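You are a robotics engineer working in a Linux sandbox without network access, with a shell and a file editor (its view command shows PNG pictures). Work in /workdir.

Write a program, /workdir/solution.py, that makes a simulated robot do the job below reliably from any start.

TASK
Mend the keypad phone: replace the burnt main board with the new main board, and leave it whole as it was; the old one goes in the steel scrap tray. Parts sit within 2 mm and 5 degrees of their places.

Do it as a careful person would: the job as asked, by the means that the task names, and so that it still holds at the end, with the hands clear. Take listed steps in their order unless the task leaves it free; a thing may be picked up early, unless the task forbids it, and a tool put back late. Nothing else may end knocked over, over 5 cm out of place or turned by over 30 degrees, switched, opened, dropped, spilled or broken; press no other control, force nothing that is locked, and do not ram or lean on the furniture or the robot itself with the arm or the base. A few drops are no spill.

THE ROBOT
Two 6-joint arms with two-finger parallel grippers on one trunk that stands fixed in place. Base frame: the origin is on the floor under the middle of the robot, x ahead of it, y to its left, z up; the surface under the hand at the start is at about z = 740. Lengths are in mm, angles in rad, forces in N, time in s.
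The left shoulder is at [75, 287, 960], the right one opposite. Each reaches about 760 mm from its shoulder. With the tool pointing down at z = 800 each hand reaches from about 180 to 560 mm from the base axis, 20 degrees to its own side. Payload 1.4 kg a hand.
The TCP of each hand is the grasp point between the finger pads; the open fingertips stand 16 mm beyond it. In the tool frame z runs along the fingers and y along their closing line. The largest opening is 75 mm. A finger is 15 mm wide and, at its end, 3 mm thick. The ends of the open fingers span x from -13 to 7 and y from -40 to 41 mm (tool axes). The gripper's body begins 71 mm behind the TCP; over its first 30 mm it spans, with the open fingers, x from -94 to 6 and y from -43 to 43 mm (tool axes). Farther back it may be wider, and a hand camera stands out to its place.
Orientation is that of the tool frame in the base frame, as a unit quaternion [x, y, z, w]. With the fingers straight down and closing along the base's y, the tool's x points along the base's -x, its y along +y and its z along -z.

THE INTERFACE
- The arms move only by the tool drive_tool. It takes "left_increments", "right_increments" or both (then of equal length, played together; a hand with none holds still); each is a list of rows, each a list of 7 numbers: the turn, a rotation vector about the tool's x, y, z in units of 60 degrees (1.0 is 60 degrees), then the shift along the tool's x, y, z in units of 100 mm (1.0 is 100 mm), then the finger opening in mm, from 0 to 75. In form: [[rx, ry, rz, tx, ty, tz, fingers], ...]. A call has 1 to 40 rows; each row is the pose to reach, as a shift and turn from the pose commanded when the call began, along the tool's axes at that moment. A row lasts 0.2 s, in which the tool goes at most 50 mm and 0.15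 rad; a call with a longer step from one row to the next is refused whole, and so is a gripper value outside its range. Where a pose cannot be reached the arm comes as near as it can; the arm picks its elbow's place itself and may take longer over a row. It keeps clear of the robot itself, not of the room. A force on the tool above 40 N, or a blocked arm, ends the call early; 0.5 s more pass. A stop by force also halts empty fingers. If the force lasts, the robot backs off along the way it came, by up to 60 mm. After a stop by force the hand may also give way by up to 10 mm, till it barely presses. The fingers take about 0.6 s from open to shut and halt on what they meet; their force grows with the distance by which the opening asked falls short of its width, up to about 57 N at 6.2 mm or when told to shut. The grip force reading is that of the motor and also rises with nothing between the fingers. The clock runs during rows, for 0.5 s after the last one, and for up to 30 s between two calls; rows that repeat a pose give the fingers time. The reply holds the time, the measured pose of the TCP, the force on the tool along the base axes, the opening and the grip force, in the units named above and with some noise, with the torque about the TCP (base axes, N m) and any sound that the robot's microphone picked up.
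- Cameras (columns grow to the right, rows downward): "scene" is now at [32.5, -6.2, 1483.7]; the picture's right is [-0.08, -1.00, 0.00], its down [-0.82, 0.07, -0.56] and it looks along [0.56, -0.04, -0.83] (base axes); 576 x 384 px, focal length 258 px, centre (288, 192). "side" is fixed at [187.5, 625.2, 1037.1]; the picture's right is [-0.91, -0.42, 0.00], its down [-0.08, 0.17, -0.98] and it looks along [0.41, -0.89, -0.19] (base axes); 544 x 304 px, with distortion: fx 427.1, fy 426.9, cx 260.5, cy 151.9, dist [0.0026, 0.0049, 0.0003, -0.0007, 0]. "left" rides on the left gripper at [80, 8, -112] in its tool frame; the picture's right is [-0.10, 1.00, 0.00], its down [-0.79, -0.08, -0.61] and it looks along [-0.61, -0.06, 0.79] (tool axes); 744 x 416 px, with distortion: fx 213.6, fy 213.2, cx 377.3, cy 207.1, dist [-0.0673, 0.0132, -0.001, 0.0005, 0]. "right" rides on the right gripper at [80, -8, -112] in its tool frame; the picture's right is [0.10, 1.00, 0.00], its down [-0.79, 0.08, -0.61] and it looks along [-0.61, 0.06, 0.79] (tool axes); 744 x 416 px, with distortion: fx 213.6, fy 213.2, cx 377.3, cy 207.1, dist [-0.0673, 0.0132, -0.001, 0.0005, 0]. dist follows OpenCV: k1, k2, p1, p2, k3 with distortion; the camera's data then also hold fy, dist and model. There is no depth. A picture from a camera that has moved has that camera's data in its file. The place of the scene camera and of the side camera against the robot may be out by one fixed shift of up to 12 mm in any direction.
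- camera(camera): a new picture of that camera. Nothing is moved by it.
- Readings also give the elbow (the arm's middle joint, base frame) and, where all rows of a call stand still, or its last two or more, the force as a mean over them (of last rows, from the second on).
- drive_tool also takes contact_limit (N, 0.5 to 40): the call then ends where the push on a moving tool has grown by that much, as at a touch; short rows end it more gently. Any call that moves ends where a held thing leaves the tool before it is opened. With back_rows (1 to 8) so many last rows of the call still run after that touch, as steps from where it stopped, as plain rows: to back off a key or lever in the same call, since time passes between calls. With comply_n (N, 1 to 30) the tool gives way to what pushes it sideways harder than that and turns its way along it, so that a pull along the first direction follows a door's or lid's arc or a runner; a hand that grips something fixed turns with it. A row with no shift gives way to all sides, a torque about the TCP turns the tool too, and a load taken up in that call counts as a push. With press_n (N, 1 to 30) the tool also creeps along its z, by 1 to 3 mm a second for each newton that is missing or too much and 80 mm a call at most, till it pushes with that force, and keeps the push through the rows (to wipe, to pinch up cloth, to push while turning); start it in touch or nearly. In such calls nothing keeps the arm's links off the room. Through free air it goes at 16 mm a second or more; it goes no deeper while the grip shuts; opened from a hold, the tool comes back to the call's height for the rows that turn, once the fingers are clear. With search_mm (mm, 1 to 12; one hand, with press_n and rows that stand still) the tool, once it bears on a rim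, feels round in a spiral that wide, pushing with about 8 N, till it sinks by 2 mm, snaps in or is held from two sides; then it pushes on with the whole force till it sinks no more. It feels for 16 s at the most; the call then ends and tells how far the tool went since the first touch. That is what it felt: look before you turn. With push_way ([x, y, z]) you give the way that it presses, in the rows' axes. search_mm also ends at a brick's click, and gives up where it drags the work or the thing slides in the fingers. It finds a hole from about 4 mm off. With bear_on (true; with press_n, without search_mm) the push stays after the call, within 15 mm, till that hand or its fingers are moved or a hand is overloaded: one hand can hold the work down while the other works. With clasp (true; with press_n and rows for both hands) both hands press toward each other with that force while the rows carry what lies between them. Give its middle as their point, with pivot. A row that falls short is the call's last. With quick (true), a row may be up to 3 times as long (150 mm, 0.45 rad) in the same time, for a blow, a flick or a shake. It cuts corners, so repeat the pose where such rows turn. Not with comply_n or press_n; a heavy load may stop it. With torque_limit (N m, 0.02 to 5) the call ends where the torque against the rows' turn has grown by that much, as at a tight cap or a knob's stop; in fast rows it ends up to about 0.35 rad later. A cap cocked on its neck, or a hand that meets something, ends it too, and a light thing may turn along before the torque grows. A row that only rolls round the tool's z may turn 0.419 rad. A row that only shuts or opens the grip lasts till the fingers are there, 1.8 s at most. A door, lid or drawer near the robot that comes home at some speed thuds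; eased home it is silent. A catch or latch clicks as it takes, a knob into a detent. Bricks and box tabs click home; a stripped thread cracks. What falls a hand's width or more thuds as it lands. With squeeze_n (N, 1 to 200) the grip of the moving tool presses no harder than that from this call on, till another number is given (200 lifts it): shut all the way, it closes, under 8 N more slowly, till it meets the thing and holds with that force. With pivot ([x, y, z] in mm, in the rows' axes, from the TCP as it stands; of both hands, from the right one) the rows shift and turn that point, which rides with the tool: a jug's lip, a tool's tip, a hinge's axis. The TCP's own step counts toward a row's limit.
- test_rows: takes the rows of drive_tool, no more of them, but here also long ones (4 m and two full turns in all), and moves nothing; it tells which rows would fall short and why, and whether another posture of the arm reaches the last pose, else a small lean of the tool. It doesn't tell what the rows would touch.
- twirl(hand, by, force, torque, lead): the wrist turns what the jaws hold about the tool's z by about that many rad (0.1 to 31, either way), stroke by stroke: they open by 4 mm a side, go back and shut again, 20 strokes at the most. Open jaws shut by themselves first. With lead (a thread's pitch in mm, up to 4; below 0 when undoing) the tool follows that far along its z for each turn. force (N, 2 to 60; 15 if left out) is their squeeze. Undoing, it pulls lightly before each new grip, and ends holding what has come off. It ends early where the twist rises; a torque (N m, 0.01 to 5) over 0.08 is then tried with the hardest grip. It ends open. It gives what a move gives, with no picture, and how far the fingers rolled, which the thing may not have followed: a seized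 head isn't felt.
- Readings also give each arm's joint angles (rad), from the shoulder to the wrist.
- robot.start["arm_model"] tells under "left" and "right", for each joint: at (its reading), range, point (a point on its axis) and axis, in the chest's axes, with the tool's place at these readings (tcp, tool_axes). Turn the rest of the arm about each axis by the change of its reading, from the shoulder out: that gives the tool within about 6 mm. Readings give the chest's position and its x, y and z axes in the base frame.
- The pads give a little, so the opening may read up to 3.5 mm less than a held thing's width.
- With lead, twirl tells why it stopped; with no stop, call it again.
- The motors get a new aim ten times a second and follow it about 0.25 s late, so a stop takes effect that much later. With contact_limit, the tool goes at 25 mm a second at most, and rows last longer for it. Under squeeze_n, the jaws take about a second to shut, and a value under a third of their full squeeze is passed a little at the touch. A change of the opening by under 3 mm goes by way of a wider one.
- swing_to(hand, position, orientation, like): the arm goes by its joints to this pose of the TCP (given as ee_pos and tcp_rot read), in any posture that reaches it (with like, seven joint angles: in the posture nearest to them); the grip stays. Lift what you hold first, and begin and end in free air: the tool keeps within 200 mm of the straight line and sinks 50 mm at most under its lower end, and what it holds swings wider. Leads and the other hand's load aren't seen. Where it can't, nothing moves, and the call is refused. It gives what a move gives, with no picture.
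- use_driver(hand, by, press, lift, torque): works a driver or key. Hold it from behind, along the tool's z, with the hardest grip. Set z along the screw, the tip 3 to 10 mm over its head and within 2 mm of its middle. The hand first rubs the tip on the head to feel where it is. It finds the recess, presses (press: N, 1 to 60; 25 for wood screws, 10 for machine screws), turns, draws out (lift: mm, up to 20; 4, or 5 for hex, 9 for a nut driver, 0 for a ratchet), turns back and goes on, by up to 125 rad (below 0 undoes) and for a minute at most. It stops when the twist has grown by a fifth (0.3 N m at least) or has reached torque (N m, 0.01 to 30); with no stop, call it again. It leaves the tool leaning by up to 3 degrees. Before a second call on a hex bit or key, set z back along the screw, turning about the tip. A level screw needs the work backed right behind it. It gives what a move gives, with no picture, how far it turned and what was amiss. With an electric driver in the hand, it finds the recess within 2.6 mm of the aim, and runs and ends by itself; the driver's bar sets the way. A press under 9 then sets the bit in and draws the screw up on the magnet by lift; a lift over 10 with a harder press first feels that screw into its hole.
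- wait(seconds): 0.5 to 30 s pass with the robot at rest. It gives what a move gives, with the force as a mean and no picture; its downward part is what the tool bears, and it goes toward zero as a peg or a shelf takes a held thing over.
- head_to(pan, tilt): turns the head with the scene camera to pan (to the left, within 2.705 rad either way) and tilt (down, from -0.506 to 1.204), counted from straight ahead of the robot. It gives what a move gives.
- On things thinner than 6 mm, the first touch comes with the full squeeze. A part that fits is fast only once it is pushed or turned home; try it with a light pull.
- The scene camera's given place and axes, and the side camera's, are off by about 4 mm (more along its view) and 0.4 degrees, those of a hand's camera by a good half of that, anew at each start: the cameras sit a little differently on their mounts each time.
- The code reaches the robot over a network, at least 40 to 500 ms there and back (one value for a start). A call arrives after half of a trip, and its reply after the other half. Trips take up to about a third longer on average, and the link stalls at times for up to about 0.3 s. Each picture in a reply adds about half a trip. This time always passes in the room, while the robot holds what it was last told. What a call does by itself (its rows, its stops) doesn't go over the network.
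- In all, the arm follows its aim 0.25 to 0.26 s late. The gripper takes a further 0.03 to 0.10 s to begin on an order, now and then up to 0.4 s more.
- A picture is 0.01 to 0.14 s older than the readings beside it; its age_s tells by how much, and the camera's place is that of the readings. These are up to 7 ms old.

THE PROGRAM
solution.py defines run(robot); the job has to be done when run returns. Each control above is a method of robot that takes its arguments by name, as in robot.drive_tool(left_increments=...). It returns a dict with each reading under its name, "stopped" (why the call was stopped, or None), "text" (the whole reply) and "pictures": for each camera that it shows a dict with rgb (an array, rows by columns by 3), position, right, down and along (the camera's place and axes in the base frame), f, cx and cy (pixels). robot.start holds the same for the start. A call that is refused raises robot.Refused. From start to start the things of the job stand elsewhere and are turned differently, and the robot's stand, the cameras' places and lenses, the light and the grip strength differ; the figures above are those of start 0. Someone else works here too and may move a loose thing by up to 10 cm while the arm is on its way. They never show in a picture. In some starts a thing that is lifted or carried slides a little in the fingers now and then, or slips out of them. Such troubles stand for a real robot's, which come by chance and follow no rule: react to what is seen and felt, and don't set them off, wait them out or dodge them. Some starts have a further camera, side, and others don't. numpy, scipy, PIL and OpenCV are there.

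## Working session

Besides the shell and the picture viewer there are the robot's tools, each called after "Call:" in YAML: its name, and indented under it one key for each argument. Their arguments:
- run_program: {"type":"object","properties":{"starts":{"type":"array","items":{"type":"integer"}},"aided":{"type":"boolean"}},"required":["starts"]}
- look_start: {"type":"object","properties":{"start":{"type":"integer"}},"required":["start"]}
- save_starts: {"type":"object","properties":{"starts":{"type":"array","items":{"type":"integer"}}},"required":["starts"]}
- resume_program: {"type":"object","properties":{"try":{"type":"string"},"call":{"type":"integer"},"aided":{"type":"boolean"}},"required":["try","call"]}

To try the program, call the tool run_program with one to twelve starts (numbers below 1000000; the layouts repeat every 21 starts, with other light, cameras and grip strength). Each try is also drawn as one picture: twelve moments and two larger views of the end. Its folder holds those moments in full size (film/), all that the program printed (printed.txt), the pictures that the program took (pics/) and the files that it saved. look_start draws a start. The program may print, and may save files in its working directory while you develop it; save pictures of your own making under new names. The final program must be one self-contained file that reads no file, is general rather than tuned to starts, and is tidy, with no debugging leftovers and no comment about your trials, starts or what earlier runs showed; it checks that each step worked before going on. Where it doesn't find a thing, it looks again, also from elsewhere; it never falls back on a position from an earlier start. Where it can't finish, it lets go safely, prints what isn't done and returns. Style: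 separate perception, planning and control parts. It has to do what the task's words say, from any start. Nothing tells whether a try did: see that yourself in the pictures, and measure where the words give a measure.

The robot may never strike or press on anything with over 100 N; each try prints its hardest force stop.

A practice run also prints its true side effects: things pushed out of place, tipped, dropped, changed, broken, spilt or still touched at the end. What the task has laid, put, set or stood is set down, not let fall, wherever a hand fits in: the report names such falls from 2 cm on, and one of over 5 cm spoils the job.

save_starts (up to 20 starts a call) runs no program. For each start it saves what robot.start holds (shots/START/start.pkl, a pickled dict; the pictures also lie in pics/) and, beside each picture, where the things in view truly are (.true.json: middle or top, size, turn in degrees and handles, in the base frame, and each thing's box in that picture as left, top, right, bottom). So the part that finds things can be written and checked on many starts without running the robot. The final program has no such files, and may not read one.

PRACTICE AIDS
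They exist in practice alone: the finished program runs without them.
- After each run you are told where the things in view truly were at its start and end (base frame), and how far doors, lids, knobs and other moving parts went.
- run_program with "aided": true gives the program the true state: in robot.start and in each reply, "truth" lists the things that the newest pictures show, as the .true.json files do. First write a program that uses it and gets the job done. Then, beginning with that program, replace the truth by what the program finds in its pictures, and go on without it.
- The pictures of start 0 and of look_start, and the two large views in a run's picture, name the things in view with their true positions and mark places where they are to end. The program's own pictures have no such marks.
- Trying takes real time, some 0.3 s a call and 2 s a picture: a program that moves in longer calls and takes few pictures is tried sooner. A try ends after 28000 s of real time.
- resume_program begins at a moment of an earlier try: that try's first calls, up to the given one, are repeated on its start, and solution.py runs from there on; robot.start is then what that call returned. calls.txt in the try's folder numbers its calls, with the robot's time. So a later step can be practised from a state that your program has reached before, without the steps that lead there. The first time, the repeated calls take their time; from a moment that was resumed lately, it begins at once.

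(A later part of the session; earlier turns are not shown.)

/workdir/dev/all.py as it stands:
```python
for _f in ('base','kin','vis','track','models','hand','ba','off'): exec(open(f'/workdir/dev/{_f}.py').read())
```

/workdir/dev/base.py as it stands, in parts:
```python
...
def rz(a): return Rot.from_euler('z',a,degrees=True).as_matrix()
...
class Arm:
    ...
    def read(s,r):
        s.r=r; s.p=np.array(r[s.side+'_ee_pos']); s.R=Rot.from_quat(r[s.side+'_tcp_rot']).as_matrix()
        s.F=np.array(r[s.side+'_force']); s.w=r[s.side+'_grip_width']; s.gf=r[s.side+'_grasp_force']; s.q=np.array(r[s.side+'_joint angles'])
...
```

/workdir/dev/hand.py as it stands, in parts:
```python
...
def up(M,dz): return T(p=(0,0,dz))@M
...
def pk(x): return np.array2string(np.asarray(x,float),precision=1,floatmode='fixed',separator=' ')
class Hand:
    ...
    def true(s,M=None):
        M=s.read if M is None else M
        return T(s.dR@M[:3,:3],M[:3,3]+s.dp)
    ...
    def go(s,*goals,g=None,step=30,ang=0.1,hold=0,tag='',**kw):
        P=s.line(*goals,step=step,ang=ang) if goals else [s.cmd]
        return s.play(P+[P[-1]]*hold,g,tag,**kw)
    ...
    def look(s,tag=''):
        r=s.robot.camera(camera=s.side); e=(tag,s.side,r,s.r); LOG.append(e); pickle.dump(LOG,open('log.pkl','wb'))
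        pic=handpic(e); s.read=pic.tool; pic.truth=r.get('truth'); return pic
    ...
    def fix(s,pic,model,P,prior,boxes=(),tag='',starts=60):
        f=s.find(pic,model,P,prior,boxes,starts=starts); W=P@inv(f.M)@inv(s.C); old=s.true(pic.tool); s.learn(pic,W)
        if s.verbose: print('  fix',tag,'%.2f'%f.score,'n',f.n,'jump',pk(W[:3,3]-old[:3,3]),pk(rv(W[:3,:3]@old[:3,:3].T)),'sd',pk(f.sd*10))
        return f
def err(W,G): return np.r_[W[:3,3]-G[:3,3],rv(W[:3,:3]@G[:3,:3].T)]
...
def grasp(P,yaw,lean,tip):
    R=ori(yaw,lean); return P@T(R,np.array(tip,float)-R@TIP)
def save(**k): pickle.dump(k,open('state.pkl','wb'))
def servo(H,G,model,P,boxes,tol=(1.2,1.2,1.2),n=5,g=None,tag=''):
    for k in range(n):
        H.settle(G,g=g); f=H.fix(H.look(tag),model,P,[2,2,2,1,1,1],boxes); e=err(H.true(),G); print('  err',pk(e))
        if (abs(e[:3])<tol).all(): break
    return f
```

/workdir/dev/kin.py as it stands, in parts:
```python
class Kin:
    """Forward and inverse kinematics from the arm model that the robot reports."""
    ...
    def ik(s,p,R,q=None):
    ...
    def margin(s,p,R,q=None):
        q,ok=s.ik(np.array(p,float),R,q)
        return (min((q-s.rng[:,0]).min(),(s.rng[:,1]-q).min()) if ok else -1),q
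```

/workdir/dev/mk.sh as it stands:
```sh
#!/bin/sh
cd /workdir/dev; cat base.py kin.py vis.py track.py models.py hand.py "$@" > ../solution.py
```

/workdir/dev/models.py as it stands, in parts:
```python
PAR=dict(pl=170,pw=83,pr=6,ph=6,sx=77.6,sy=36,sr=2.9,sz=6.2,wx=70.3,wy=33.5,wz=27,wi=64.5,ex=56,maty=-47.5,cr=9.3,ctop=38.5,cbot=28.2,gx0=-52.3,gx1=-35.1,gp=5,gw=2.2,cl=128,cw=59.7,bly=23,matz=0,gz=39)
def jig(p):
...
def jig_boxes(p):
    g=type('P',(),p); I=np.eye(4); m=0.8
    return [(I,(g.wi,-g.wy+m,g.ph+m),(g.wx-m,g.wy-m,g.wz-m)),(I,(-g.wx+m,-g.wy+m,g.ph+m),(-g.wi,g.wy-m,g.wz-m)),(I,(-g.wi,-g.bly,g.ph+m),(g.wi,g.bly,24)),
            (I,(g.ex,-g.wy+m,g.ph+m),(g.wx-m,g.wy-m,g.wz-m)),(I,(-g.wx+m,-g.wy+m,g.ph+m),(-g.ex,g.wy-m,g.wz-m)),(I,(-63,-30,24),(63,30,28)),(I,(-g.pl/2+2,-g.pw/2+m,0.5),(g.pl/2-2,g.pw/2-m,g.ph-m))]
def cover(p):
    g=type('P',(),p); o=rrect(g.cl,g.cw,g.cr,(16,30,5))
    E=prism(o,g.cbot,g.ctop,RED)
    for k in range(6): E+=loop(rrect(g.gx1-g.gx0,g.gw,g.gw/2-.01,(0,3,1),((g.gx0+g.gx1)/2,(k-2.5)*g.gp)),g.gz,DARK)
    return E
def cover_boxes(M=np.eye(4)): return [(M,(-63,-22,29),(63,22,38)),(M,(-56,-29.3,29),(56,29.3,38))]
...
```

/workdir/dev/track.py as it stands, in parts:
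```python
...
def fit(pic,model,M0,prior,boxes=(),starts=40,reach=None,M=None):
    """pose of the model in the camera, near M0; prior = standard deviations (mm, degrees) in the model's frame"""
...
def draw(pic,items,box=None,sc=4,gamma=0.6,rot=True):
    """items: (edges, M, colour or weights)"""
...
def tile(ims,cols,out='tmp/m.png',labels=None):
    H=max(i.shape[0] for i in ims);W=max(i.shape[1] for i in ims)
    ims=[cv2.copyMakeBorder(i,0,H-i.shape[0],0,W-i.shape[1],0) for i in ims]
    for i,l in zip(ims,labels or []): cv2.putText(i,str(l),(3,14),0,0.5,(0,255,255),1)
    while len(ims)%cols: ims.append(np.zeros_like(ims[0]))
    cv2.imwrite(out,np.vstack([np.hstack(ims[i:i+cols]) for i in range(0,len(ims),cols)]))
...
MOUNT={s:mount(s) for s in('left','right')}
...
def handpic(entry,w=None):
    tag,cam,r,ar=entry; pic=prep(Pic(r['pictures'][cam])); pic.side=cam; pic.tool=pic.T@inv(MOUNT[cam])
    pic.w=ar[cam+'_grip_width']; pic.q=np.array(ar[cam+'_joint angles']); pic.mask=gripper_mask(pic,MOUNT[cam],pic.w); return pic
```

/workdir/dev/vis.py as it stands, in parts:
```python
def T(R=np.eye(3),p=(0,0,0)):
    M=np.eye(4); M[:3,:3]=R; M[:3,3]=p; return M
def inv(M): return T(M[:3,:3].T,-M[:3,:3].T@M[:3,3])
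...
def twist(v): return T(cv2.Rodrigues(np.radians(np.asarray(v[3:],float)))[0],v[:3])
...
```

Call:
run_program:
  starts: [1]
  aided: true

```text
start 1: the program ran to its end; ended at 30 s after 38 calls; force stops 0; side effects: none; picture: runs/011_start1/film.png
truly, at the start (base frame, mm): new main board middle [485.0, 201.0, 758.0], turned -113.0 degrees; front shell middle [507.0, 15.0, 769.0], turned -90.0 degrees; red back cover middle [507.0, 15.0, 776.0], turned -90.0 degrees; scrap top [512.0, -180.0, 746.0], turned -90.0 degrees; parts stand middle [485.0, 201.0, 748.0], turned -113.0 degrees; steel scrap tray middle [512.0, -180.0, 751.0], turned -90.0 degrees; blue main board middle [538.0, 377.0, 755.0], turned -90.0 degrees
truly, at the end (base frame, mm): new main board middle [485.0, 201.0, 758.0], turned -113.0 degrees; front shell middle [507.0, 15.0, 769.0], turned -90.0 degrees; red back cover middle [507.0, 15.0, 776.0], turned -90.0 degrees; scrap top [512.0, -180.0, 746.0], turned -90.0 degrees; parts stand middle [485.0, 201.0, 748.0], turned -113.0 degrees; steel scrap tray middle [512.0, -180.0, 751.0], turned -90.0 degrees; parts stand middle [625.0, -155.0, 748.0], turned -90.0 degrees; leaflet middle [867.0, 59.0, 873.0], turned -92.0 degrees; blue main board middle [538.0, 377.0, 755.0], turned -90.0 degrees; white speaker cover middle [612.0, 389.0, 752.0], turned -90.0 degrees; parts stand middle [610.0, 425.0, 748.0], turned -90.0 degrees; black phone battery middle [538.0, 459.0, 757.0], turned -90.0 degrees; teal back cover middle [692.0, 425.0, 751.0], turned -90.0 degrees
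 r t 1.9 at [ 299.1 -249.2  951.3] lag [-0.9  0.8  1.3] F [2.2 2.1 2.3] w 75.3 0.0  
 l t 6.0 at [400.0 130.0 847.6] lag [ 0.0  0.0 -2.4] F [ 0.2 -1.7  0.0] w 75.2 0.1  
 l t 8.0 at [513.3   3.7 831.8] lag [ 2.3 -0.3  1.8] F [-10.5   6.7  -1.2] w 75.2 0.0  
[ 3.6 -2.4 10.2] 
[ 2.3 -1.7  2.0] 
[-1.1  0.4 -2.5] 
[ 0.0 -0.0 -1.0] 
[ 0.7 -0.5 -0.1] 
[ 0.7 -0.5 -0.1] 
[ 0.8 -0.5 -0.0] 
w [ 0.2  0.6 -0.7] 11.4
w [ 0.3  0.6 -0.6] 12.6
w [ 0.3  0.5 -0.6] 13.8
[ 0.9 -0.7  0.2]
 l t 15.0 at [511.5 -13.2 809.0] lag [ 0.5  1.8 -6.0] F [-2.4  1.2  1.4] w 75.2 0.0  
[ 0.2  0.1 -5.8] 
[-0.3 -0.1 -5.5] 
[-0.4  0.2 -5.7] 
[-0.4  0.2 -5.8] 
[-0.4  0.2 -5.8] 
[-0.4  0.2 -5.7] 
[-0.4  0.2 -5.7] 
w [-0.5  1.8 -6.1] 18.6
w [-0.5  1.8 -6.1] 19.8
w [-0.5  1.8 -6.0] 20.9
[-0.4  0.0 -5.4]
 l t 23.0 at [511.5   3.9 829.6] lag [ 0.5 -0.1 -0.4] F [ 6.7 -3.8  1.6] w 75.2 0.1  
[ 0.6 -1.7  0.3] 
[-0.3 -0.9 -1.5] 
[-0.5 -0.9 -1.6] 
[-0.5 -0.9 -1.6] 
[-0.5 -0.9 -1.6] 
[-0.5 -0.9 -1.6] 
[-0.5 -0.9 -1.6] 
w [-0.7  0.7 -2.2] 26.6
w [-0.7  0.8 -2.3] 27.9
w [-0.7  0.8 -2.3] 29.1
[-0.5 -0.8 -1.8]
```

```bash
cd /workdir; cat > tmp/u4.py <<'E'
exec(open('dev/all.py').read())
J=T(rz(-90),[507,15,742]); B=jig_boxes(PAR)+cover_boxes()
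l=pickle.load(open(f'runs/011_start1/log.pkl','rb'))
for e in l:
  p=handpic(e); best=None
  for b in ([-1,12,-7,.9,5,1.4],[-7,17,-18,2,6.5,1.5],[-14,21,-30,3,8,1.7],[5,5,10,0,3,1]):
    dp=np.array(b[:3]); dR=twist([0,0,0,*b[3:]])[:3,:3]
    f=fit(p,jig(PAR)+cover(PAR),inv(T(dR@p.tool[:3,:3],p.tool[:3,3]+dp)@MOUNT['left'])@J,[5,5,5,1.5,1.5,1.5],B,starts=100)
    if best is None or f.score>best.score: best=f
    if f.score>0.85: break
  W=J@inv(best.M)@inv(MOUNT['left']); print('%.2f'%best.score,pk(p.tool[:3,3]),pk(W[:3,3]),pk(err(W,p.tool)),e[2]['pictures']['left']['age_s'])
E
python3 tmp/u4.py
```

```text
0.88 [514.6   1.6 840.2] [499.8  23.5 810.4] [-14.7  21.9 -29.8   3.0   7.9   1.7] 0.035
0.90 [513.3   2.3 832.0] [501.4  22.6 808.9] [-11.9  20.3 -23.1   2.4   7.0   1.7] 0.025
0.91 [509.9   4.4 827.5] [502.2  22.2 809.7] [ -7.8  17.8 -17.9   1.7   5.9   1.7] 0.039
0.90 [511.0   4.0 829.0] [507.9  18.8 817.6] [ -3.1  14.8 -11.4   1.0   4.6   1.7] 0.04
0.89 [511.7   3.5 829.9] [509.1  18.1 819.4] [ -2.5  14.6 -10.5   0.9   4.4   1.7] 0.037
0.90 [511.7   3.5 829.9] [509.2  18.1 819.5] [ -2.5  14.6 -10.5   0.9   4.4   1.7] 0.021
0.89 [511.8   3.5 830.0] [509.2  18.1 819.5] [ -2.6  14.6 -10.5   0.9   4.4   1.7] 0.042
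0.89 [511.9   3.3 830.2] [509.3  17.9 819.6] [ -2.7  14.6 -10.6   0.9   4.4   1.7] 0.032
0.92 [511.2 -14.9 809.2] [500.7   5.1 796.5] [-10.5  20.0 -12.6   1.0   4.3   1.6] 0.041
0.92 [510.7 -15.1 809.5] [500.7   5.1 796.5] [-10.0  20.1 -13.0   1.0   4.3   1.7] 0.041
0.93 [510.6 -14.8 809.3] [500.5   5.2 796.4] [-10.0  20.0 -12.9   1.0   4.3   1.7] 0.035
0.93 [510.6 -14.8 809.2] [500.5   5.2 796.4] [-10.0  20.0 -12.8   1.0   4.3   1.6] 0.019
0.93 [510.6 -14.8 809.2] [500.5   5.2 796.4] [-10.0  20.0 -12.8   1.0   4.3   1.6] 0.04
0.93 [510.6 -14.8 809.3] [500.5   5.2 796.5] [-10.0  20.0 -12.9   1.0   4.3   1.6] 0.017
0.93 [510.6 -14.8 809.3] [500.5   5.1 796.5] [-10.0  20.0 -12.9   1.0   4.3   1.6] 0.038
0.92 [510.6 -15.0 809.6] [500.6   5.0 796.7] [-10.0  19.9 -12.9   1.0   4.3   1.6] 0.041
0.90 [511.6   2.3 830.3] [507.5  15.6 820.0] [ -4.1  13.3 -10.3   0.9   4.4   1.4] 0.042
0.89 [510.7   3.1 828.5] [505.7  16.7 817.4] [ -5.0  13.6 -11.0   0.9   4.5   1.5] 0.039
0.89 [510.5   3.1 828.4] [505.7  16.7 817.4] [ -4.9  13.6 -10.9   0.9   4.5   1.5] 0.043
0.89 [510.5   3.1 828.4] [505.7  16.7 817.4] [ -4.9  13.6 -10.9   0.9   4.5   1.5] 0.037
0.89 [510.5   3.1 828.4] [505.7  16.7 817.4] [ -4.9  13.7 -11.0   0.9   4.6   1.5] 0.021
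0.89 [510.5   3.1 828.4] [505.7  16.7 817.4] [ -4.9  13.7 -11.0   0.9   4.6   1.5] 0.028
0.90 [510.5   3.1 828.4] [505.7  16.7 817.4] [ -4.9  13.7 -11.0   1.0   4.6   1.5] 0.039
0.89 [510.5   3.2 828.2] [505.6  16.9 817.2] [ -4.9  13.7 -11.0   1.0   4.6   1.5] 0.033
```

```bash
cd /workdir; cat > tmp/u4.py <<'E'
exec(open('dev/all.py').read())
J=T(rz(-90),[507,15,742]); B=jig_boxes(PAR)+cover_boxes()
st=pickle.load(open('shots/1/start.pkl','rb')); K=Kin(st,'left'); print(K.pt,K.ax,K.rng,K.at,K.tcp)
l=pickle.load(open(f'runs/011_start1/log.pkl','rb')); C=MOUNT['left']@twist([0.21,-1.46,3.69,.07,0,.05])
for i in (0,1,2,3,4,7,8,15,16,17,23):
  e=l[i]; p=handpic(e); best=None
  for b in ([-1,12,-7,.9,5,1.4],[-7,17,-18,2,6.5,1.5],[-14,21,-30,3,8,1.7],[5,5,10,0,3,1]):
    dp=np.array(b[:3]); dR=twist([0,0,0,*b[3:]])[:3,:3]
    f=fit(p,jig(PAR)+cover(PAR),inv(T(dR@p.tool[:3,:3],p.tool[:3,3]+dp)@MOUNT['left'])@J,[5,5,5,1.5,1.5,1.5],B,starts=100)
    if best is None or f.score>best.score: best=f
    if f.score>0.85: break
  W=J@inv(best.M)@inv(C); q=K.ik(p.tool[:3,3],p.tool[:3,:3],p.q[K.idx])[0]; q2=K.ik(W[:3,3],W[:3,:3],q)[0]
  print(i,(q*1e3).round(),(q2*1e3).round(),((q2-q)*1e3).round(),e[3]['chest position'],e[3]['left_elbow'])
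E
python3 tmp/u4.py
```

```text
[[  60.   300.   919.1]
 [  77.   289.5  960. ]
 [ 141.9  249.3 1212.7]
 [ 356.3  116.7 1205.7]
 [ 390.6   95.6 1132.1]
 [ 357.1  115.8 1096.4]] [[ 0.    0.   -1.  ]
 [ 0.53  0.85  0.  ]
 [ 0.53  0.85  0.  ]
 [ 0.53  0.85  0.  ]
 [ 0.85 -0.53  0.01]
 [-0.    0.02  1.  ]] [[-2.58  3.02]
 [-1.54  2.06]
 [ 0.03  3.05]
 [-1.54  1.54]
 [ 0.03  3.11]
 [-2.06  2.06]] [0.55 0.29 1.55 1.29 1.56 0.55] [313.4 113.9 965.3]
0 [  555.  1174.   552.  1201.  1267. -1006.] [  521.  1301.   399.  1373.  1239. -1006.] [ -34.  127. -153.  172.  -28.   -0.] [0.1, 0.0, 960.0] [284.8, 162.3, 1058.3]
1 [  555.  1201.   529.  1215.  1268. -1006.] [  521.  1339.   328.  1405.  1239. -1007.] [ -34.  138. -201.  190.  -28.   -0.] [0.1, 0.0, 960.0] [284.8, 162.3, 1058.3]
2 [  555.  1204.   540.  1220.  1267. -1006.] [  521.  1333.   336.  1398.  1239. -1006.] [ -34.  130. -204.  178.  -28.   -0.] [0.1, 0.0, 960.0] [284.8, 162.3, 1058.3]
3 [  554.  1200.   542.  1215.  1267. -1006.] [  521.  1334.   303.  1398.  1240. -1006.] [ -33.  134. -240.  183.  -27.    0.] [0.1, 0.0, 960.0] [284.8, 162.3, 1058.3]
4 [  555.  1200.   539.  1215.  1267. -1006.] [  521.  1326.   313.  1389.  1239. -1006.] [ -34.  126. -227.  175.  -28.    0.] [0.1, 0.0, 960.0] [284.8, 162.3, 1058.3]
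7 [  555.  1201.   535.  1216.  1268. -1006.] [  522.  1330.   304.  1393.  1241. -1006.] [ -33.  128. -231.  177.  -27.    1.] [0.1, 0.0, 960.0] [285.1, 163.0, 1057.4]
8 [ 585. 1378.  264. 1311. 1275. -976.] [ 552. 1283.  490. 1253. 1247. -976.] [-33. -95. 226. -58. -27.   0.] [0.1, 0.0, 960.0] [293.0, 146.3, 1013.5]
15 [ 585. 1362.  293. 1297. 1275. -975.] [ 552. 1287.  481. 1258. 1248. -976.] [-33. -75. 188. -38. -27.  -0.] [0.1, 0.0, 960.0] [292.0, 146.0, 1015.1]
16 [  559.  1222.   493.  1241.  1275. -1000.] [  529.  1340.   281.  1408.  1247. -1000.] [ -30.  119. -212.  167.  -28.   -0.] [0.1, 0.0, 960.0] [287.7, 158.0, 1050.0]
17 [  558.  1224.   495.  1243.  1275. -1000.] [  529.  1365.   240.  1433.  1246. -1000.] [ -30.  141. -255.  190.  -29.    0.] [0.1, 0.0, 960.0] [287.7, 158.0, 1050.0]
23 [  558.  1224.   495.  1244.  1275. -1000.] [  528.  1354.   263.  1422.  1246. -1000.] [ -30.  130. -232.  179.  -28.    0.] [0.1, 0.0, 960.0] [287.7, 158.0, 1050.0]
```

View /workdir/runs/011_start1/film.png

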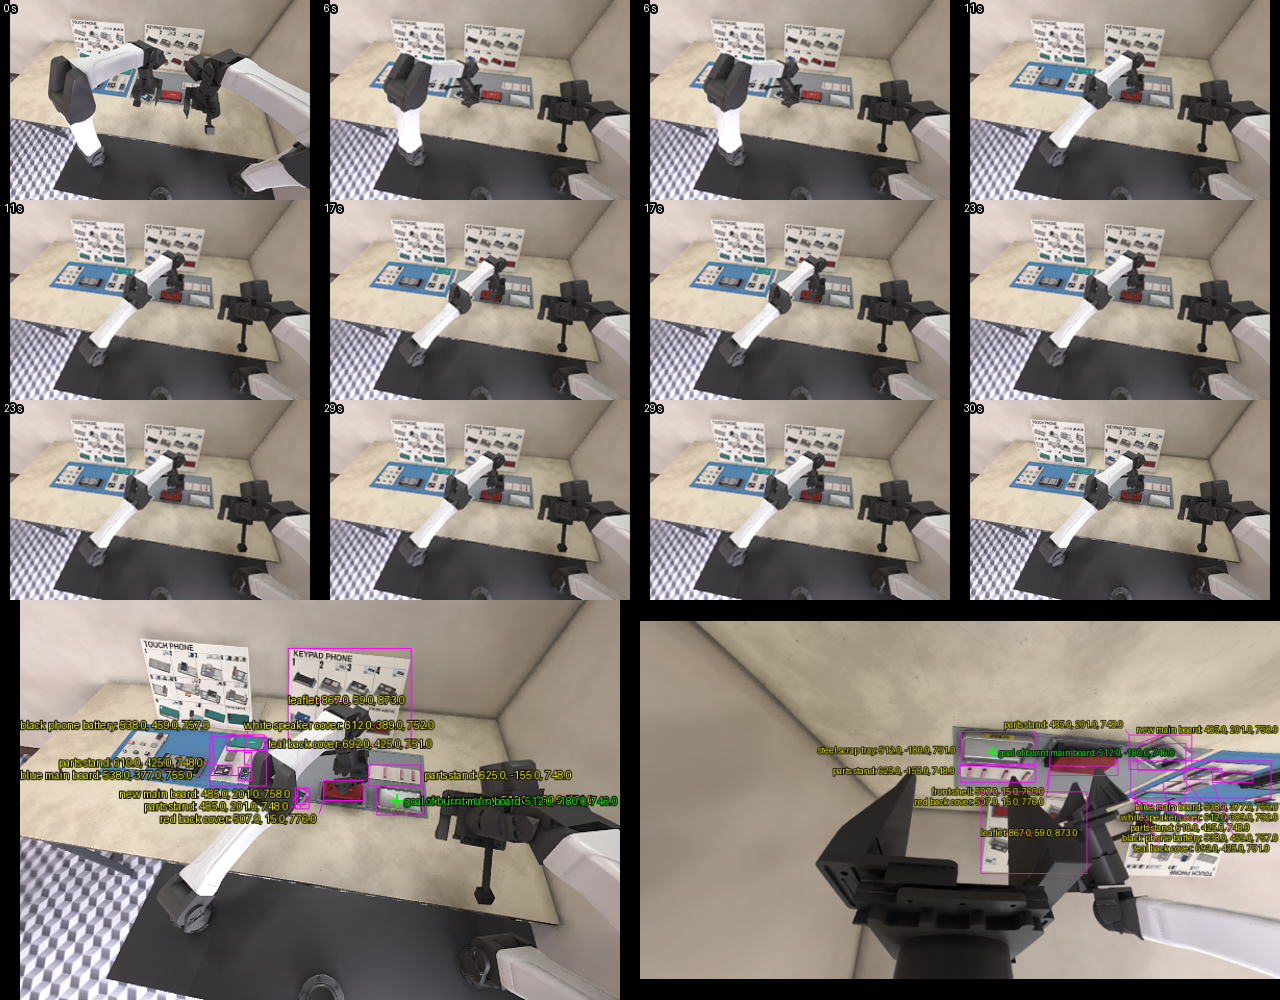

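```bash
cd /workdir
cat > tmp/u5.py <<'E'
exec(open('dev/all.py').read())
st=pickle.load(open('shots/1/start.pkl','rb')); K=Kin(st,'left')
for y in (115,85,65,15,-15,-85):
  J=T(rz(-90),[507,y,742]); s=''
  for lean in (0,10,15,20,25,30,35,40,45,50):
    r=[]
    for tip in ([0,0,30],[12,0,60]):
        W=grasp(J,0,lean,tip); m,q=K.margin(W[:3,3],W[:3,:3]); r.append(q[2] if m>0 else 0)
    s+=' %d:%.2f/%.2f'%(lean,*r)
  print(y,s)
import json,glob
for i in range(20):
  t=json.load(open(glob.glob(f'shots/{i}/pics/*scene.true.json')[0])); t=t if isinstance(t,list) else t['things']
  allt=sum([ (lambda a:a if isinstance(a,list) else a['things'])(json.load(open(f))) for f in glob.glob(f'shots/{i}/pics/*.true.json')],[])
  nb=[a for a in allt if a['name']=='new main board']; ph=[a for a in allt if a['name']=='red back cover']
  if not nb: print(i,'none'); continue
  a=nb[0]; P=T(rz(a['yaw']),[*a['centre'][:2],726]); s=''
  for lean in (0,10,20,30,40):
    W=grasp(P,0,lean,[0,0,28]); m,q=K.margin(W[:3,3],W[:3,:3]); s+=' %d:%.2f(%.1f)'%(lean,q[2] if m>0 else 0,m)
  print(i,ph[0]['centre'][1],a['centre'][:2],a['yaw'],s, pickle.load(open(f'shots/{i}/start.pkl','rb'))['chest position'])
E
python3 tmp/u5.py
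```

```text
115  0:0.88/0.74 10:1.08/0.98 15:1.16/1.07 20:1.23/1.15 25:1.29/1.22 30:1.34/1.28 35:1.38/1.33 40:1.42/1.38 45:1.45/1.42 50:1.48/1.45
85  0:0.67/0.36 10:0.96/0.83 15:1.06/0.95 20:1.14/1.05 25:1.22/1.14 30:1.28/1.21 35:1.34/1.28 40:1.39/1.34 45:1.43/1.39 50:1.47/1.44
65  0:0.40/0.00 10:0.85/0.68 15:0.97/0.84 20:1.07/0.97 25:1.16/1.07 30:1.24/1.16 35:1.30/1.24 40:1.36/1.31 45:1.41/1.37 50:1.46/1.42
15  0:0.00/0.00 10:0.00/0.00 15:0.65/0.00 20:0.83/0.66 25:0.97/0.84 30:1.08/0.98 35:1.17/1.09 40:1.26/1.19 45:1.33/1.27 50:1.39/1.35
-15  0:0.00/0.00 10:0.00/0.00 15:0.00/0.00 20:0.58/0.00 25:0.80/0.61 30:0.95/0.82 35:1.07/0.97 40:1.17/1.09 45:1.26/1.19 50:1.33/1.28
-85  0:0.00/0.00 10:0.00/0.00 15:0.00/0.00 20:0.00/0.00 25:0.00/0.00 30:0.00/0.00 35:0.64/0.00 40:0.84/0.70 45:0.99/0.89 50:1.11/1.03
0 -85.0 [559.0, 146.0] -93.0  0:0.00(-1.0) 10:0.63(0.3) 20:0.80(0.5) 30:0.90(0.5) 40:0.95(0.6) [-0.0, 0.1, 960.0]
1 15.0 [485.0, 201.0] -113.0  0:1.52(0.4) 10:1.49(0.4) 20:1.42(0.3) 30:1.33(0.2) 40:1.20(0.1) [0.1, 0.0, 960.0]
2 15.0 [471.0, 182.0] -117.0  0:1.58(0.4) 10:1.54(0.3) 20:1.48(0.2) 30:1.38(0.1) 40:1.25(0.0) [0.1, 0.1, 960.0]
3 65.0 [498.0, 275.0] -115.0  0:1.57(0.2) 10:1.48(0.1) 20:1.35(0.1) 30:0.00(-0.0) 40:0.00(-0.2) [-0.2, 0.1, 959.9]
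4 15.0 [584.0, 199.0] -73.0  0:0.00(-1.0) 10:0.00(-1.0) 20:0.77(0.5) 30:1.00(0.7) 40:1.16(0.9) [0.1, -0.2, 960.0]
5 115.0 [479.0, 274.0] -94.0  0:1.58(0.6) 10:1.59(0.5) 20:1.58(0.4) 30:1.54(0.3) 40:1.47(0.2) [-0.1, 0.3, 959.9]
6 15.0 [460.0, 221.0] -108.0  0:1.68(0.5) 10:1.66(0.4) 20:1.62(0.3) 30:1.55(0.2) 40:1.46(0.1) [0.1, 0.1, 959.8]
7 15.0 [504.0, 222.0] -96.0  0:1.34(0.7) 10:1.38(0.6) 20:1.39(0.5) 30:1.38(0.4) 40:1.34(0.4) [0.1, -0.1, 960.2]
8 115.0 [465.0, 322.0] -94.0  0:1.70(0.5) 10:1.68(0.4) 20:1.63(0.3) 30:1.56(0.2) 40:1.47(0.1) [-0.2, -0.1, 960.0]
9 115.0 [521.0, 347.0] -57.0  0:1.08(0.5) 10:1.27(0.7) 20:1.42(0.8) 30:1.54(0.9) 40:1.63(0.9) [0.0, 0.1, 959.9]
10 65.0 [574.0, 290.0] -66.0  0:0.00(-1.0) 10:0.76(0.4) 20:0.99(0.6) 30:1.15(0.8) 40:1.26(0.9) [-0.0, -0.1, 959.9]
11 15.0 [460.0, 248.0] -66.0  0:1.52(0.7) 10:1.67(0.9) 20:1.80(1.0) 30:1.91(1.0) 40:2.00(0.9) [0.1, 0.0, 960.0]
12 65.0 [609.0, 240.0] -96.0  0:0.00(-1.0) 10:0.00(-1.0) 20:0.00(-1.0) 30:0.00(-1.0) 40:0.00(-1.0) [0.0, -0.1, 960.1]
13 15.0 [576.0, 193.0] -94.0  0:0.00(-1.0) 10:0.54(0.3) 20:0.65(0.3) 30:0.69(0.4) 40:0.66(0.3) [-0.1, -0.1, 960.0]
14 65.0 [573.0, 294.0] -111.0  0:0.99(0.2) 10:0.82(0.2) 20:0.51(0.1) 30:0.00(-1.0) 40:0.00(-1.0) [0.1, 0.1, 960.1]
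15 15.0 [565.0, 240.0] -129.0  0:1.13(0.0) 10:0.00(-0.1) 20:0.00(-0.1) 30:0.00(-1.0) 40:0.00(-1.0) [0.0, 0.0, 960.0]
16 15.0 [558.0, 173.0] -121.0  0:0.95(0.3) 10:0.81(0.2) 20:0.55(0.1) 30:0.00(-1.0) 40:0.00(-1.0) [0.1, -0.1, 960.1]
17 15.0 [549.0, 209.0] -117.0  0:1.11(0.3) 10:1.00(0.2) 20:0.84(0.2) 30:0.54(0.1) 40:0.00(-1.0) [-0.2, -0.1, 959.9]
18 65.0 [573.0, 219.0] -100.0  0:0.69(0.3) 10:0.71(0.3) 20:0.67(0.3) 30:0.56(0.2) 40:0.00(-1.0) [-0.1, -0.0, 960.0]
19 65.0 [480.0, 255.0] -124.0  0:1.70(0.1) 10:1.59(0.0) 20:0.00(-0.1) 30:0.00(-0.2) 40:0.00(-0.3) [-0.1, -0.1, 959.9]
```

```bash
cd /workdir
python3 - <<'E'
import pickle
l=pickle.load(open('runs/010_start5/log.pkl','rb'))
for t in l[-1][2]['truth']: print(t)
E
cat >> dev/hand.py <<'E'
def restore(robot,run,start):
    st=pickle.load(open(f'/workdir/shots/{start}/start.pkl','rb')); S=pickle.load(open(f'/workdir/runs/{run}/state.pkl','rb'))
    L=Hand(robot,'left',st); R=Hand(robot,'right',st)
    for k,H in (('L',L),('R',R)):
        if k in S: H.dp,H.dR,H.C,H.cmd,H.g=S[k]
    return L,R,S
def keep(L,R=None,**k):
    L.go(tag='KEEP'); save(**{n:(H.dp,H.dR,H.C,H.cmd,H.g) for n,H in (('L',L),('R',R)) if H},**k)
def tour(H,P,views,tag,fix=None):
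    for yaw,lean,p in views:
        W=grasp(P,yaw,lean,p); m,q=H.kin.margin(W[:3,3],W[:3,:3])
        if m<0.05 or q[2]<0.6: print('skip',yaw,lean); continue
        H.go(W,hold=3); pic=H.look(tag)
        if fix: H.fix(pic,*fix)
def truth(pic,*names):
    for t in pic.truth or []:
        if any(n in t['name'] for n in names): print('   T',t['name'],t['centre'],t['yaw'],t['tilt'],t['foot_top_z'])
E
cat > dev/e4.py <<'E'
def run(robot):
    L,R,S=restore(robot,'010_start5',5); J=T(rz(-90),[507,115,742])
    M=jig(PAR); B=jig_boxes(PAR)+[(np.eye(4),(-62,-28,28),(62,28,34))]
    L.verbose=False
    servo(L,grasp(J,0,15,[15,0,43]),M,J,B,(1.5,3,3),g=46,tag='open')
    G=grasp(J,0,15,[15,0,33.5]); servo(L,G,M,J,B,(1,2,1.2),tag='open')
    L.verbose=True
    L.go(g=25,hold=2); L.fix(L.look('gripbat'),M,J,[2,2,2,1,1,1],B)
    for k in range(1,5): L.go(up(G,5*k),step=3)
    L.look('heldbat')
    Pb=T(rz(-90),[390,60,740-32.5]); G=grasp(Pb,0,15,[15,0,33.5])
    L.go(up(L.true(),25),up(G,70),up(G,15),hold=2); L.look('heldbat'); L.go(up(G,-8),step=4); L.look('putbat'); L.go(g=50,hold=1); L.go(up(G,70)); truth(L.look('bat'),'blue phone')
    tour(L,Pb,[(0,15,[15,0,55]),(45,30,[15,0,55]),(90,40,[15,0,55])],'bat')
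    L.go(up(L.true(),50),grasp(J,0,15,[0,0,80]),g=70)
    tour(L,J,[(0,15,[0,0,60]),(45,10,[0,0,44]),(90,20,[0,10,44]),(90,45,[0,0,46]),(0,15,[0,0,55])],'frame',(M,J,[3,3,3,1,1,1],B))
    L.verbose=False
    servo(L,grasp(J,0,15,[2,0,43]),M,J,B,(1.5,3,3),g=68,tag='frame')
    G=grasp(J,0,15,[2,0,30.5]); servo(L,G,M,J,B,(1,2,0.7),tag='frame',n=8)
    L.verbose=True
    L.go(g=45,hold=2); L.fix(L.look('gripframe'),M,J,[2,2,2,1,1,1],B)
    for k in range(1,7): L.go(up(G,5*k),step=3)
    truth(L.look('heldframe'),'middle','burnt')
    keep(L)
E
dev/mk.sh e4.py
```

```text
{'name': 'new main board', 'centre': [480.0, 274.0, 758.0], 'size': [114.0, 50.0, 9.0], 'yaw': -93.0, 'tilt': 0, 'foot_top_z': [754.0, 763.0]}
{'name': 'blue phone battery', 'centre': [507.0, 103.0, 777.0], 'size': [53.0, 34.0, 6.0], 'yaw': -90.0, 'tilt': 0, 'foot_top_z': [774.0, 780.0]}
{'name': 'front shell', 'centre': [507.0, 115.0, 769.0], 'size': [127.0, 59.0, 6.0], 'yaw': -90.0, 'tilt': 0, 'foot_top_z': [766.0, 772.0]}
{'name': 'grey middle frame', 'centre': [507.0, 115.0, 775.0], 'size': [124.0, 56.0, 9.0], 'yaw': -90.0, 'tilt': 0, 'foot_top_z': [770.0, 779.0]}
{'name': 'red back cover', 'centre': [402.0, 232.0, 746.0], 'size': [128.0, 60.0, 11.0], 'yaw': -90.0, 'tilt': 0, 'foot_top_z': [740.0, 751.0]}
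{'name': 'burnt main board', 'centre': [507.0, 115.0, 775.0], 'size': [114.0, 50.0, 9.0], 'yaw': -90.0, 'tilt': 0, 'foot_top_z': [770.0, 779.0]}
{'name': 'scrap', 'top': [512.0, -80.0, 746.0], 'size': [144.0, 84.0], 'yaw': -90.0}
{'name': 'parts stand', 'centre': [481.0, 274.0, 748.0], 'size': [130.0, 70.0, 12.0], 'yaw': -93.0, 'tilt': 0, 'foot_top_z': [742.0, 754.0]}
{'name': 'steel scrap tray', 'centre': [512.0, -80.0, 751.0], 'size': [150.0, 90.0, 18.0], 'yaw': -90.0, 'tilt': 0, 'foot_top_z': [742.0, 760.0]}
{'name': 'parts stand', 'centre': [625.0, -55.0, 748.0], 'size': [200.0, 64.0, 12.0], 'yaw': -90.0, 'tilt': 0, 'foot_top_z': [742.0, 754.0]}
{'name': 'leaflet', 'centre': [855.0, 121.0, 873.0], 'size': [420.0, 193.0, 265.0], 'yaw': -89.0, 'tilt': 0, 'foot_top_z': [740.0, 1005.0]}
{'name': 'blue main board', 'centre': [538.0, 477.0, 755.0], 'size': [36.0, 54.0, 3.0], 'yaw': -90.0, 'tilt': 0, 'foot_top_z': [754.0, 757.0]}
{'name': 'white speaker cover', 'centre': [612.0, 489.0, 752.0], 'size': [14.0, 55.0, 6.0], 'yaw': -90.0, 'tilt': 0, 'foot_top_z': [749.0, 755.0]}
{'name': 'parts stand', 'centre': [610.0, 525.0, 748.0], 'size': [150.0, 226.0, 12.0], 'yaw': -90.0, 'tilt': 0, 'foot_top_z': [742.0, 754.0]}
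```

Call:
resume_program:
  try: "010_start5"
  call: 38
  aided: true

```text
start 5: the program ran to its end; ended at 126 s after 55 calls; force stops 0; side effects: kp frame is still touched; picture: runs/012_start5/film.png
truly, at the start (base frame, mm): new main board middle [479.0, 274.0, 758.0], turned -94.0 degrees; front shell middle [507.0, 115.0, 769.0], turned -90.0 degrees; red back cover middle [507.0, 115.0, 776.0], turned -90.0 degrees; scrap top [512.0, -80.0, 746.0], turned -90.0 degrees; parts stand middle [479.0, 274.0, 748.0], turned -94.0 degrees; steel scrap tray middle [512.0, -80.0, 751.0], turned -90.0 degrees; blue main board middle [538.0, 477.0, 755.0], turned -90.0 degrees; parts stand middle [625.0, -55.0, 748.0], turned -90.0 degrees; white speaker cover middle [612.0, 489.0, 752.0], turned -90.0 degrees; black phone battery middle [538.0, 559.0, 757.0], turned -90.0 degrees
truly, at the end (base frame, mm): new main board middle [481.0, 275.0, 758.0], turned -92.0 degrees; blue phone battery middle [393.0, 47.0, 743.0], turned -90.0 degrees; front shell middle [507.0, 115.0, 769.0], turned -90.0 degrees; grey middle frame middle [506.0, 115.0, 799.0], turned -90.0 degrees; red back cover middle [397.0, 232.0, 746.0], turned -90.0 degrees; burnt main board middle [507.0, 115.0, 775.0], turned -90.0 degrees; scrap top [512.0, -80.0, 746.0], turned -90.0 degrees; parts stand middle [482.0, 274.0, 748.0], turned -92.0 degrees; steel scrap tray middle [512.0, -80.0, 751.0], turned -90.0 degrees; parts stand middle [625.0, -55.0, 748.0], turned -90.0 degrees; leaflet middle [855.0, 121.0, 873.0], turned -89.0 degrees; blue main board middle [538.0, 477.0, 755.0], turned -90.0 degrees; white speaker cover middle [612.0, 489.0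, 752.0], turned -90.0 degrees; parts stand middle [610.0, 525.0, 748.0], turned -90.0 degrees
1.8  8.7] F [ 0.2 -0.1  3.9] w 32.8 46.6  
 l t 79.6 at [391.2  41.9 756.1] lag [ 1.2 -1.3  6.8] F [-0.9  0.8  1.6] w 49.6 0.0  
 l t 80.8 at [389.5  42.7 827.0] lag [-0.5 -0.5 -0.3] F [ 1.1 -0.3 -1.0] w 49.6 0.0  
   T blue phone battery [393.0, 47.0, 743.0] -90.0 0 [740.0, 745.0]
 l t 82.5 at [391.1  39.9 781.6] lag [ 1.1 -3.3  2.8] F [ 0.8 -0.6  1.1] w 49.6 0.1  
 l t 85.6 at [388.0  46.5 776.1] lag [-0.3 -0.3 -2.6] F [ 1.5 -1.5  0.3] w 49.6 0.0  
 l t 88.8 at [385.0  45.0 780.0] lag [ 0.3 -0.0  2.0] F [-0.8  1.6  0.4] w 49.6 0.1  
 l t 93.4 at [506.2 112.5 839.8] lag [-0.8 -0.7  1.5] F [-12.7   3.7   0.0] w 69.8 0.1  
 l t 94.8 at [506.6 113.1 820.5] lag [-0.4 -0.1  2.2] F [ 0.9  0.1 -0.2] w 69.8 0.0  
  fix  0.85 n 202 jump [-0.9 -1.1  0.1] [ 0.3 -0.2 -0.2] sd [1.0 1.0 2.9 2.9 1.9 0.8]
 l t 97.8 at [509.9 112.2 804.0] lag [ 0.6 -0.5  1.9] F [-1.6  1.6  0.2] w 69.8 0.1  
  fix  0.84 n 188 jump [ 0.6  0.7 -0.1] [1.1 0.7 0.4] sd [0.7 1.1 2.9 4.6 2.1 0.8]
 l t 101.0 at [515.8 114.9 799.2] lag [-1.6 -0.1 -3.2] F [ 2.3 -1.8 -0.3] w 69.8 0.2  
  fix  0.80 n 179 jump [-1.0 -0.7 -0.0] [-0.1  0.2  0.3] sd [1.5 1.3 1.6 3.2 2.7 1.3]
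 l t 103.5 at [501.2 115.0 799.9] lag [ 0.8 -0.0 -3.2] F [ 2.4 -0.5 -0.8] w 69.8 0.0  
  fix  0.77 n 138 jump [0.4 2.6 3.3] [-0.6  0.4  0.7] sd [2.7 2.7 2.4 4.8 3.6 4.1]
 l t 108.3 at [508.0 114.4 814.8] lag [1.0 1.2 1.4] F [-2.5  0.5  0.5] w 69.8 0.1  
  fix  0.85 n 209 jump [ 0.8 -0.2 -3.1] [-0.2 -1.3 -1.0] sd [0.9 0.9 2.7 2.7 1.8 0.8]
  err [-0.6 -2.7 -0.8 -0.1 -0.1 -0.1]
  err [-0.6 -0.5 -0.4  0.0  0.2  0.2]
 l t 118.3 at [506.9 112.2 789.1] lag [0.0 0.6 0.2] F [-2.3 -0.3  0.7] w 55.0 52.5  
  fix  0.89 n 161 jump [ 0.0 -0.0 -0.0] [-0.0 -0.1  0.1] sd [0.8 1.1 2.8 2.5 1.9 1.0]
 l t 119.7 at [507.2 113.0 789.7] lag [ 0.2  1.8 -4.2] F [ 6.8 -2.5 -3.1] w 55.0 52.0  
 l t 120.7 at [506.6 112.5 789.5] lag [-0.4  1.3 -9.4] F [-3.0  0.8 -3.4] w 55.0 51.8  
 l t 121.7 at [505.6 112.4 795.4] lag [-1.4  1.2 -8.5] F [-0.7 -0.6 -1.5] w 55.0 52.2  ['heard: pop']
 l t 122.7 at [505.5 113.3 804.4] lag [-1.5  2.1 -4.5] F [-4.8  1.6 -1.1] w 55.0 52.3  
 l t 123.7 at [505.7 112.9 809.7] lag [-1.3  1.7 -4.2] F [ 4.6 -2.2 -1.4] w 55.0 52.5  
 l t 124.7 at [506.5 113.6 814.4] lag [-0.5  2.4 -4.5] F [ 9.1 -4.3 -0.7] w 55.0 52.4  
   T grey middle frame [506.0, 115.0, 799.0] -90.0 1 [794.0, 804.0]
   T burnt main board [507.0, 115.0, 775.0] -90.0 0 [770.0, 779.0]
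KEEP l t 125.7 at [506.2 112.9 814.2] lag [-0.8  1.7 -4.7] F [ 0.6  0.0 -1.1] w 55.0 52.3
```

```bash
cd /workdir; head -22 runs/012_start5/printed.txt | cut -c1-150; python3 - <<'E'
import pickle
l=pickle.load(open('runs/012_start5/log.pkl','rb'))
for i,e in enumerate(l): print(i,e[0],[(t['centre']) for t in e[2]['truth'] if t['name'] in('red back cover','new main board')])
E
cat > tmp/u6.py <<'E'
exec(open('dev/all.py').read())
l=pickle.load(open('runs/012_start5/log.pkl','rb'))
ims=[]
for tag,k in (('gripbat',0),('heldbat',0),('heldbat',1),('frame',0),('gripframe',0),('heldframe',0)):
    pic=handpic([e for e in l if e[0]==tag][k]); ims.append(draw(pic,[],box=(250,0,520,260),sc=2.2,gamma=0.7))
tile(ims,3)
E
python3 tmp/u6.py
```

```text
  err [-0.2 -2.5  1.2 -0.1 -0.4 -0.2]
  err [ 1.2 -0.4  1.3 -0.1 -0.2 -0.0]
  err [ 0.9 -2.2  2.2 -0.0 -0.1 -0.1]
  err [ 1.3 -0.9  0.5 -0.1 -0.2  0.2]
  err [-0.5 -1.5  0.6 -0.1  0.0  0.0]
 l t 69.3 at [507.1  97.4 793.2] lag [ 0.3 -0.1  1.3] F [ 0.6 -0.5  0.9] w 32.8 47.0  
  fix  0.87 n 124 jump [0.2 0.1 0.2] [0.0 0.1 0.0] sd [1.0 1.0 2.9 2.9 2.1 1.0]
 l t 70.5 at [506.6  97.9 793.5] lag [-0.4 -0.3 -3.3] F [-0.6  1.1  0.2] w 32.8 46.8  
 l t 71.5 at [506.8  98.3 795.6] lag [-0.2  0.1 -6.2] F [-1.6 -0.3 -1.2] w 32.8 46.5  
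 l t 72.5 at [504.2  98.7 799.8] lag [-2.8  0.5 -7.0] F [ 0.8 -0.4 -2.3] w 32.8 46.1  
 l t 73.5 at [505.5  98.7 804.8] lag [-1.5  0.5 -7.0] F [-1.1 -0.6 -0.4] w 32.8 45.9  
 l t 76.2 at [392.8  41.3 772.4] lag [ 2.8 -1.9  0.1] F [0.8 0.6 0.0] w 32.8 46.3  
 l t 78.2 at [391.9  41.4 758.0] lag [ 1.9 -1.8  8.7] F [ 0.2 -0.1  3.9] w 32.8 46.6  
 l t 79.6 at [391.2  41.9 756.1] lag [ 1.2 -1.3  6.8] F [-0.9  0.8  1.6] w 49.6 0.0  
 l t 80.8 at [389.5  42.7 827.0] lag [-0.5 -0.5 -0.3] F [ 1.1 -0.3 -1.0] w 49.6 0.0  
   T blue phone battery [393.0, 47.0, 743.0] -90.0 0 [740.0, 745.0]
 l t 82.5 at [391.1  39.9 781.6] lag [ 1.1 -3.3  2.8] F [ 0.8 -0.6  1.1] w 49.6 0.1  
 l t 85.6 at [388.0  46.5 776.1] lag [-0.3 -0.3 -2.6] F [ 1.5 -1.5  0.3] w 49.6 0.0  
 l t 88.8 at [385.0  45.0 780.0] lag [ 0.3 -0.0  2.0] F [-0.8  1.6  0.4] w 49.6 0.1  
 l t 93.4 at [506.2 112.5 839.8] lag [-0.8 -0.7  1.5] F [-12.7   3.7   0.0] w 69.8 0.1  
 l t 94.8 at [506.6 113.1 820.5] lag [-0.4 -0.1  2.2] F [ 0.9  0.1 -0.2] w 69.8 0.0  
  fix  0.85 n 202 jump [-0.9 -1.1  0.1] [ 0.3 -0.2 -0.2] sd [1.0 1.0 2.9 2.9 1.9 0.8]
0 open [[481.0, 275.0, 758.0], [397.0, 232.0, 746.0]]
1 open [[481.0, 275.0, 758.0], [397.0, 232.0, 746.0]]
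2 open [[481.0, 275.0, 758.0], [397.0, 232.0, 746.0]]
3 open [[481.0, 275.0, 758.0], [397.0, 232.0, 746.0]]
4 open [[481.0, 275.0, 758.0], [397.0, 232.0, 746.0]]
5 gripbat [[481.0, 275.0, 758.0], [397.0, 232.0, 746.0]]
6 heldbat [[481.0, 275.0, 758.0], [397.0, 232.0, 746.0]]
7 heldbat [[481.0, 275.0, 758.0], [397.0, 232.0, 746.0]]
8 putbat [[481.0, 275.0, 758.0], [397.0, 232.0, 746.0]]
9 bat [[481.0, 275.0, 758.0], [397.0, 232.0, 746.0]]
10 bat [[481.0, 275.0, 758.0], [397.0, 232.0, 746.0]]
11 bat [[481.0, 275.0, 758.0], [397.0, 232.0, 746.0]]
12 bat [[481.0, 275.0, 758.0], [397.0, 232.0, 746.0]]
13 frame [[481.0, 275.0, 758.0], [397.0, 232.0, 746.0]]
14 frame [[481.0, 275.0, 758.0], [397.0, 232.0, 746.0]]
15 frame [[481.0, 275.0, 758.0], [397.0, 232.0, 746.0]]
16 frame [[481.0, 275.0, 758.0], [397.0, 232.0, 746.0]]
17 frame [[481.0, 275.0, 758.0], [397.0, 232.0, 746.0]]
18 frame [[481.0, 275.0, 758.0], [397.0, 232.0, 746.0]]
19 frame [[481.0, 275.0, 758.0], [397.0, 232.0, 746.0]]
20 gripframe [[481.0, 275.0, 758.0], [397.0, 232.0, 746.0]]
21 heldframe [[481.0, 275.0, 758.0], [397.0, 232.0, 746.0]]
```

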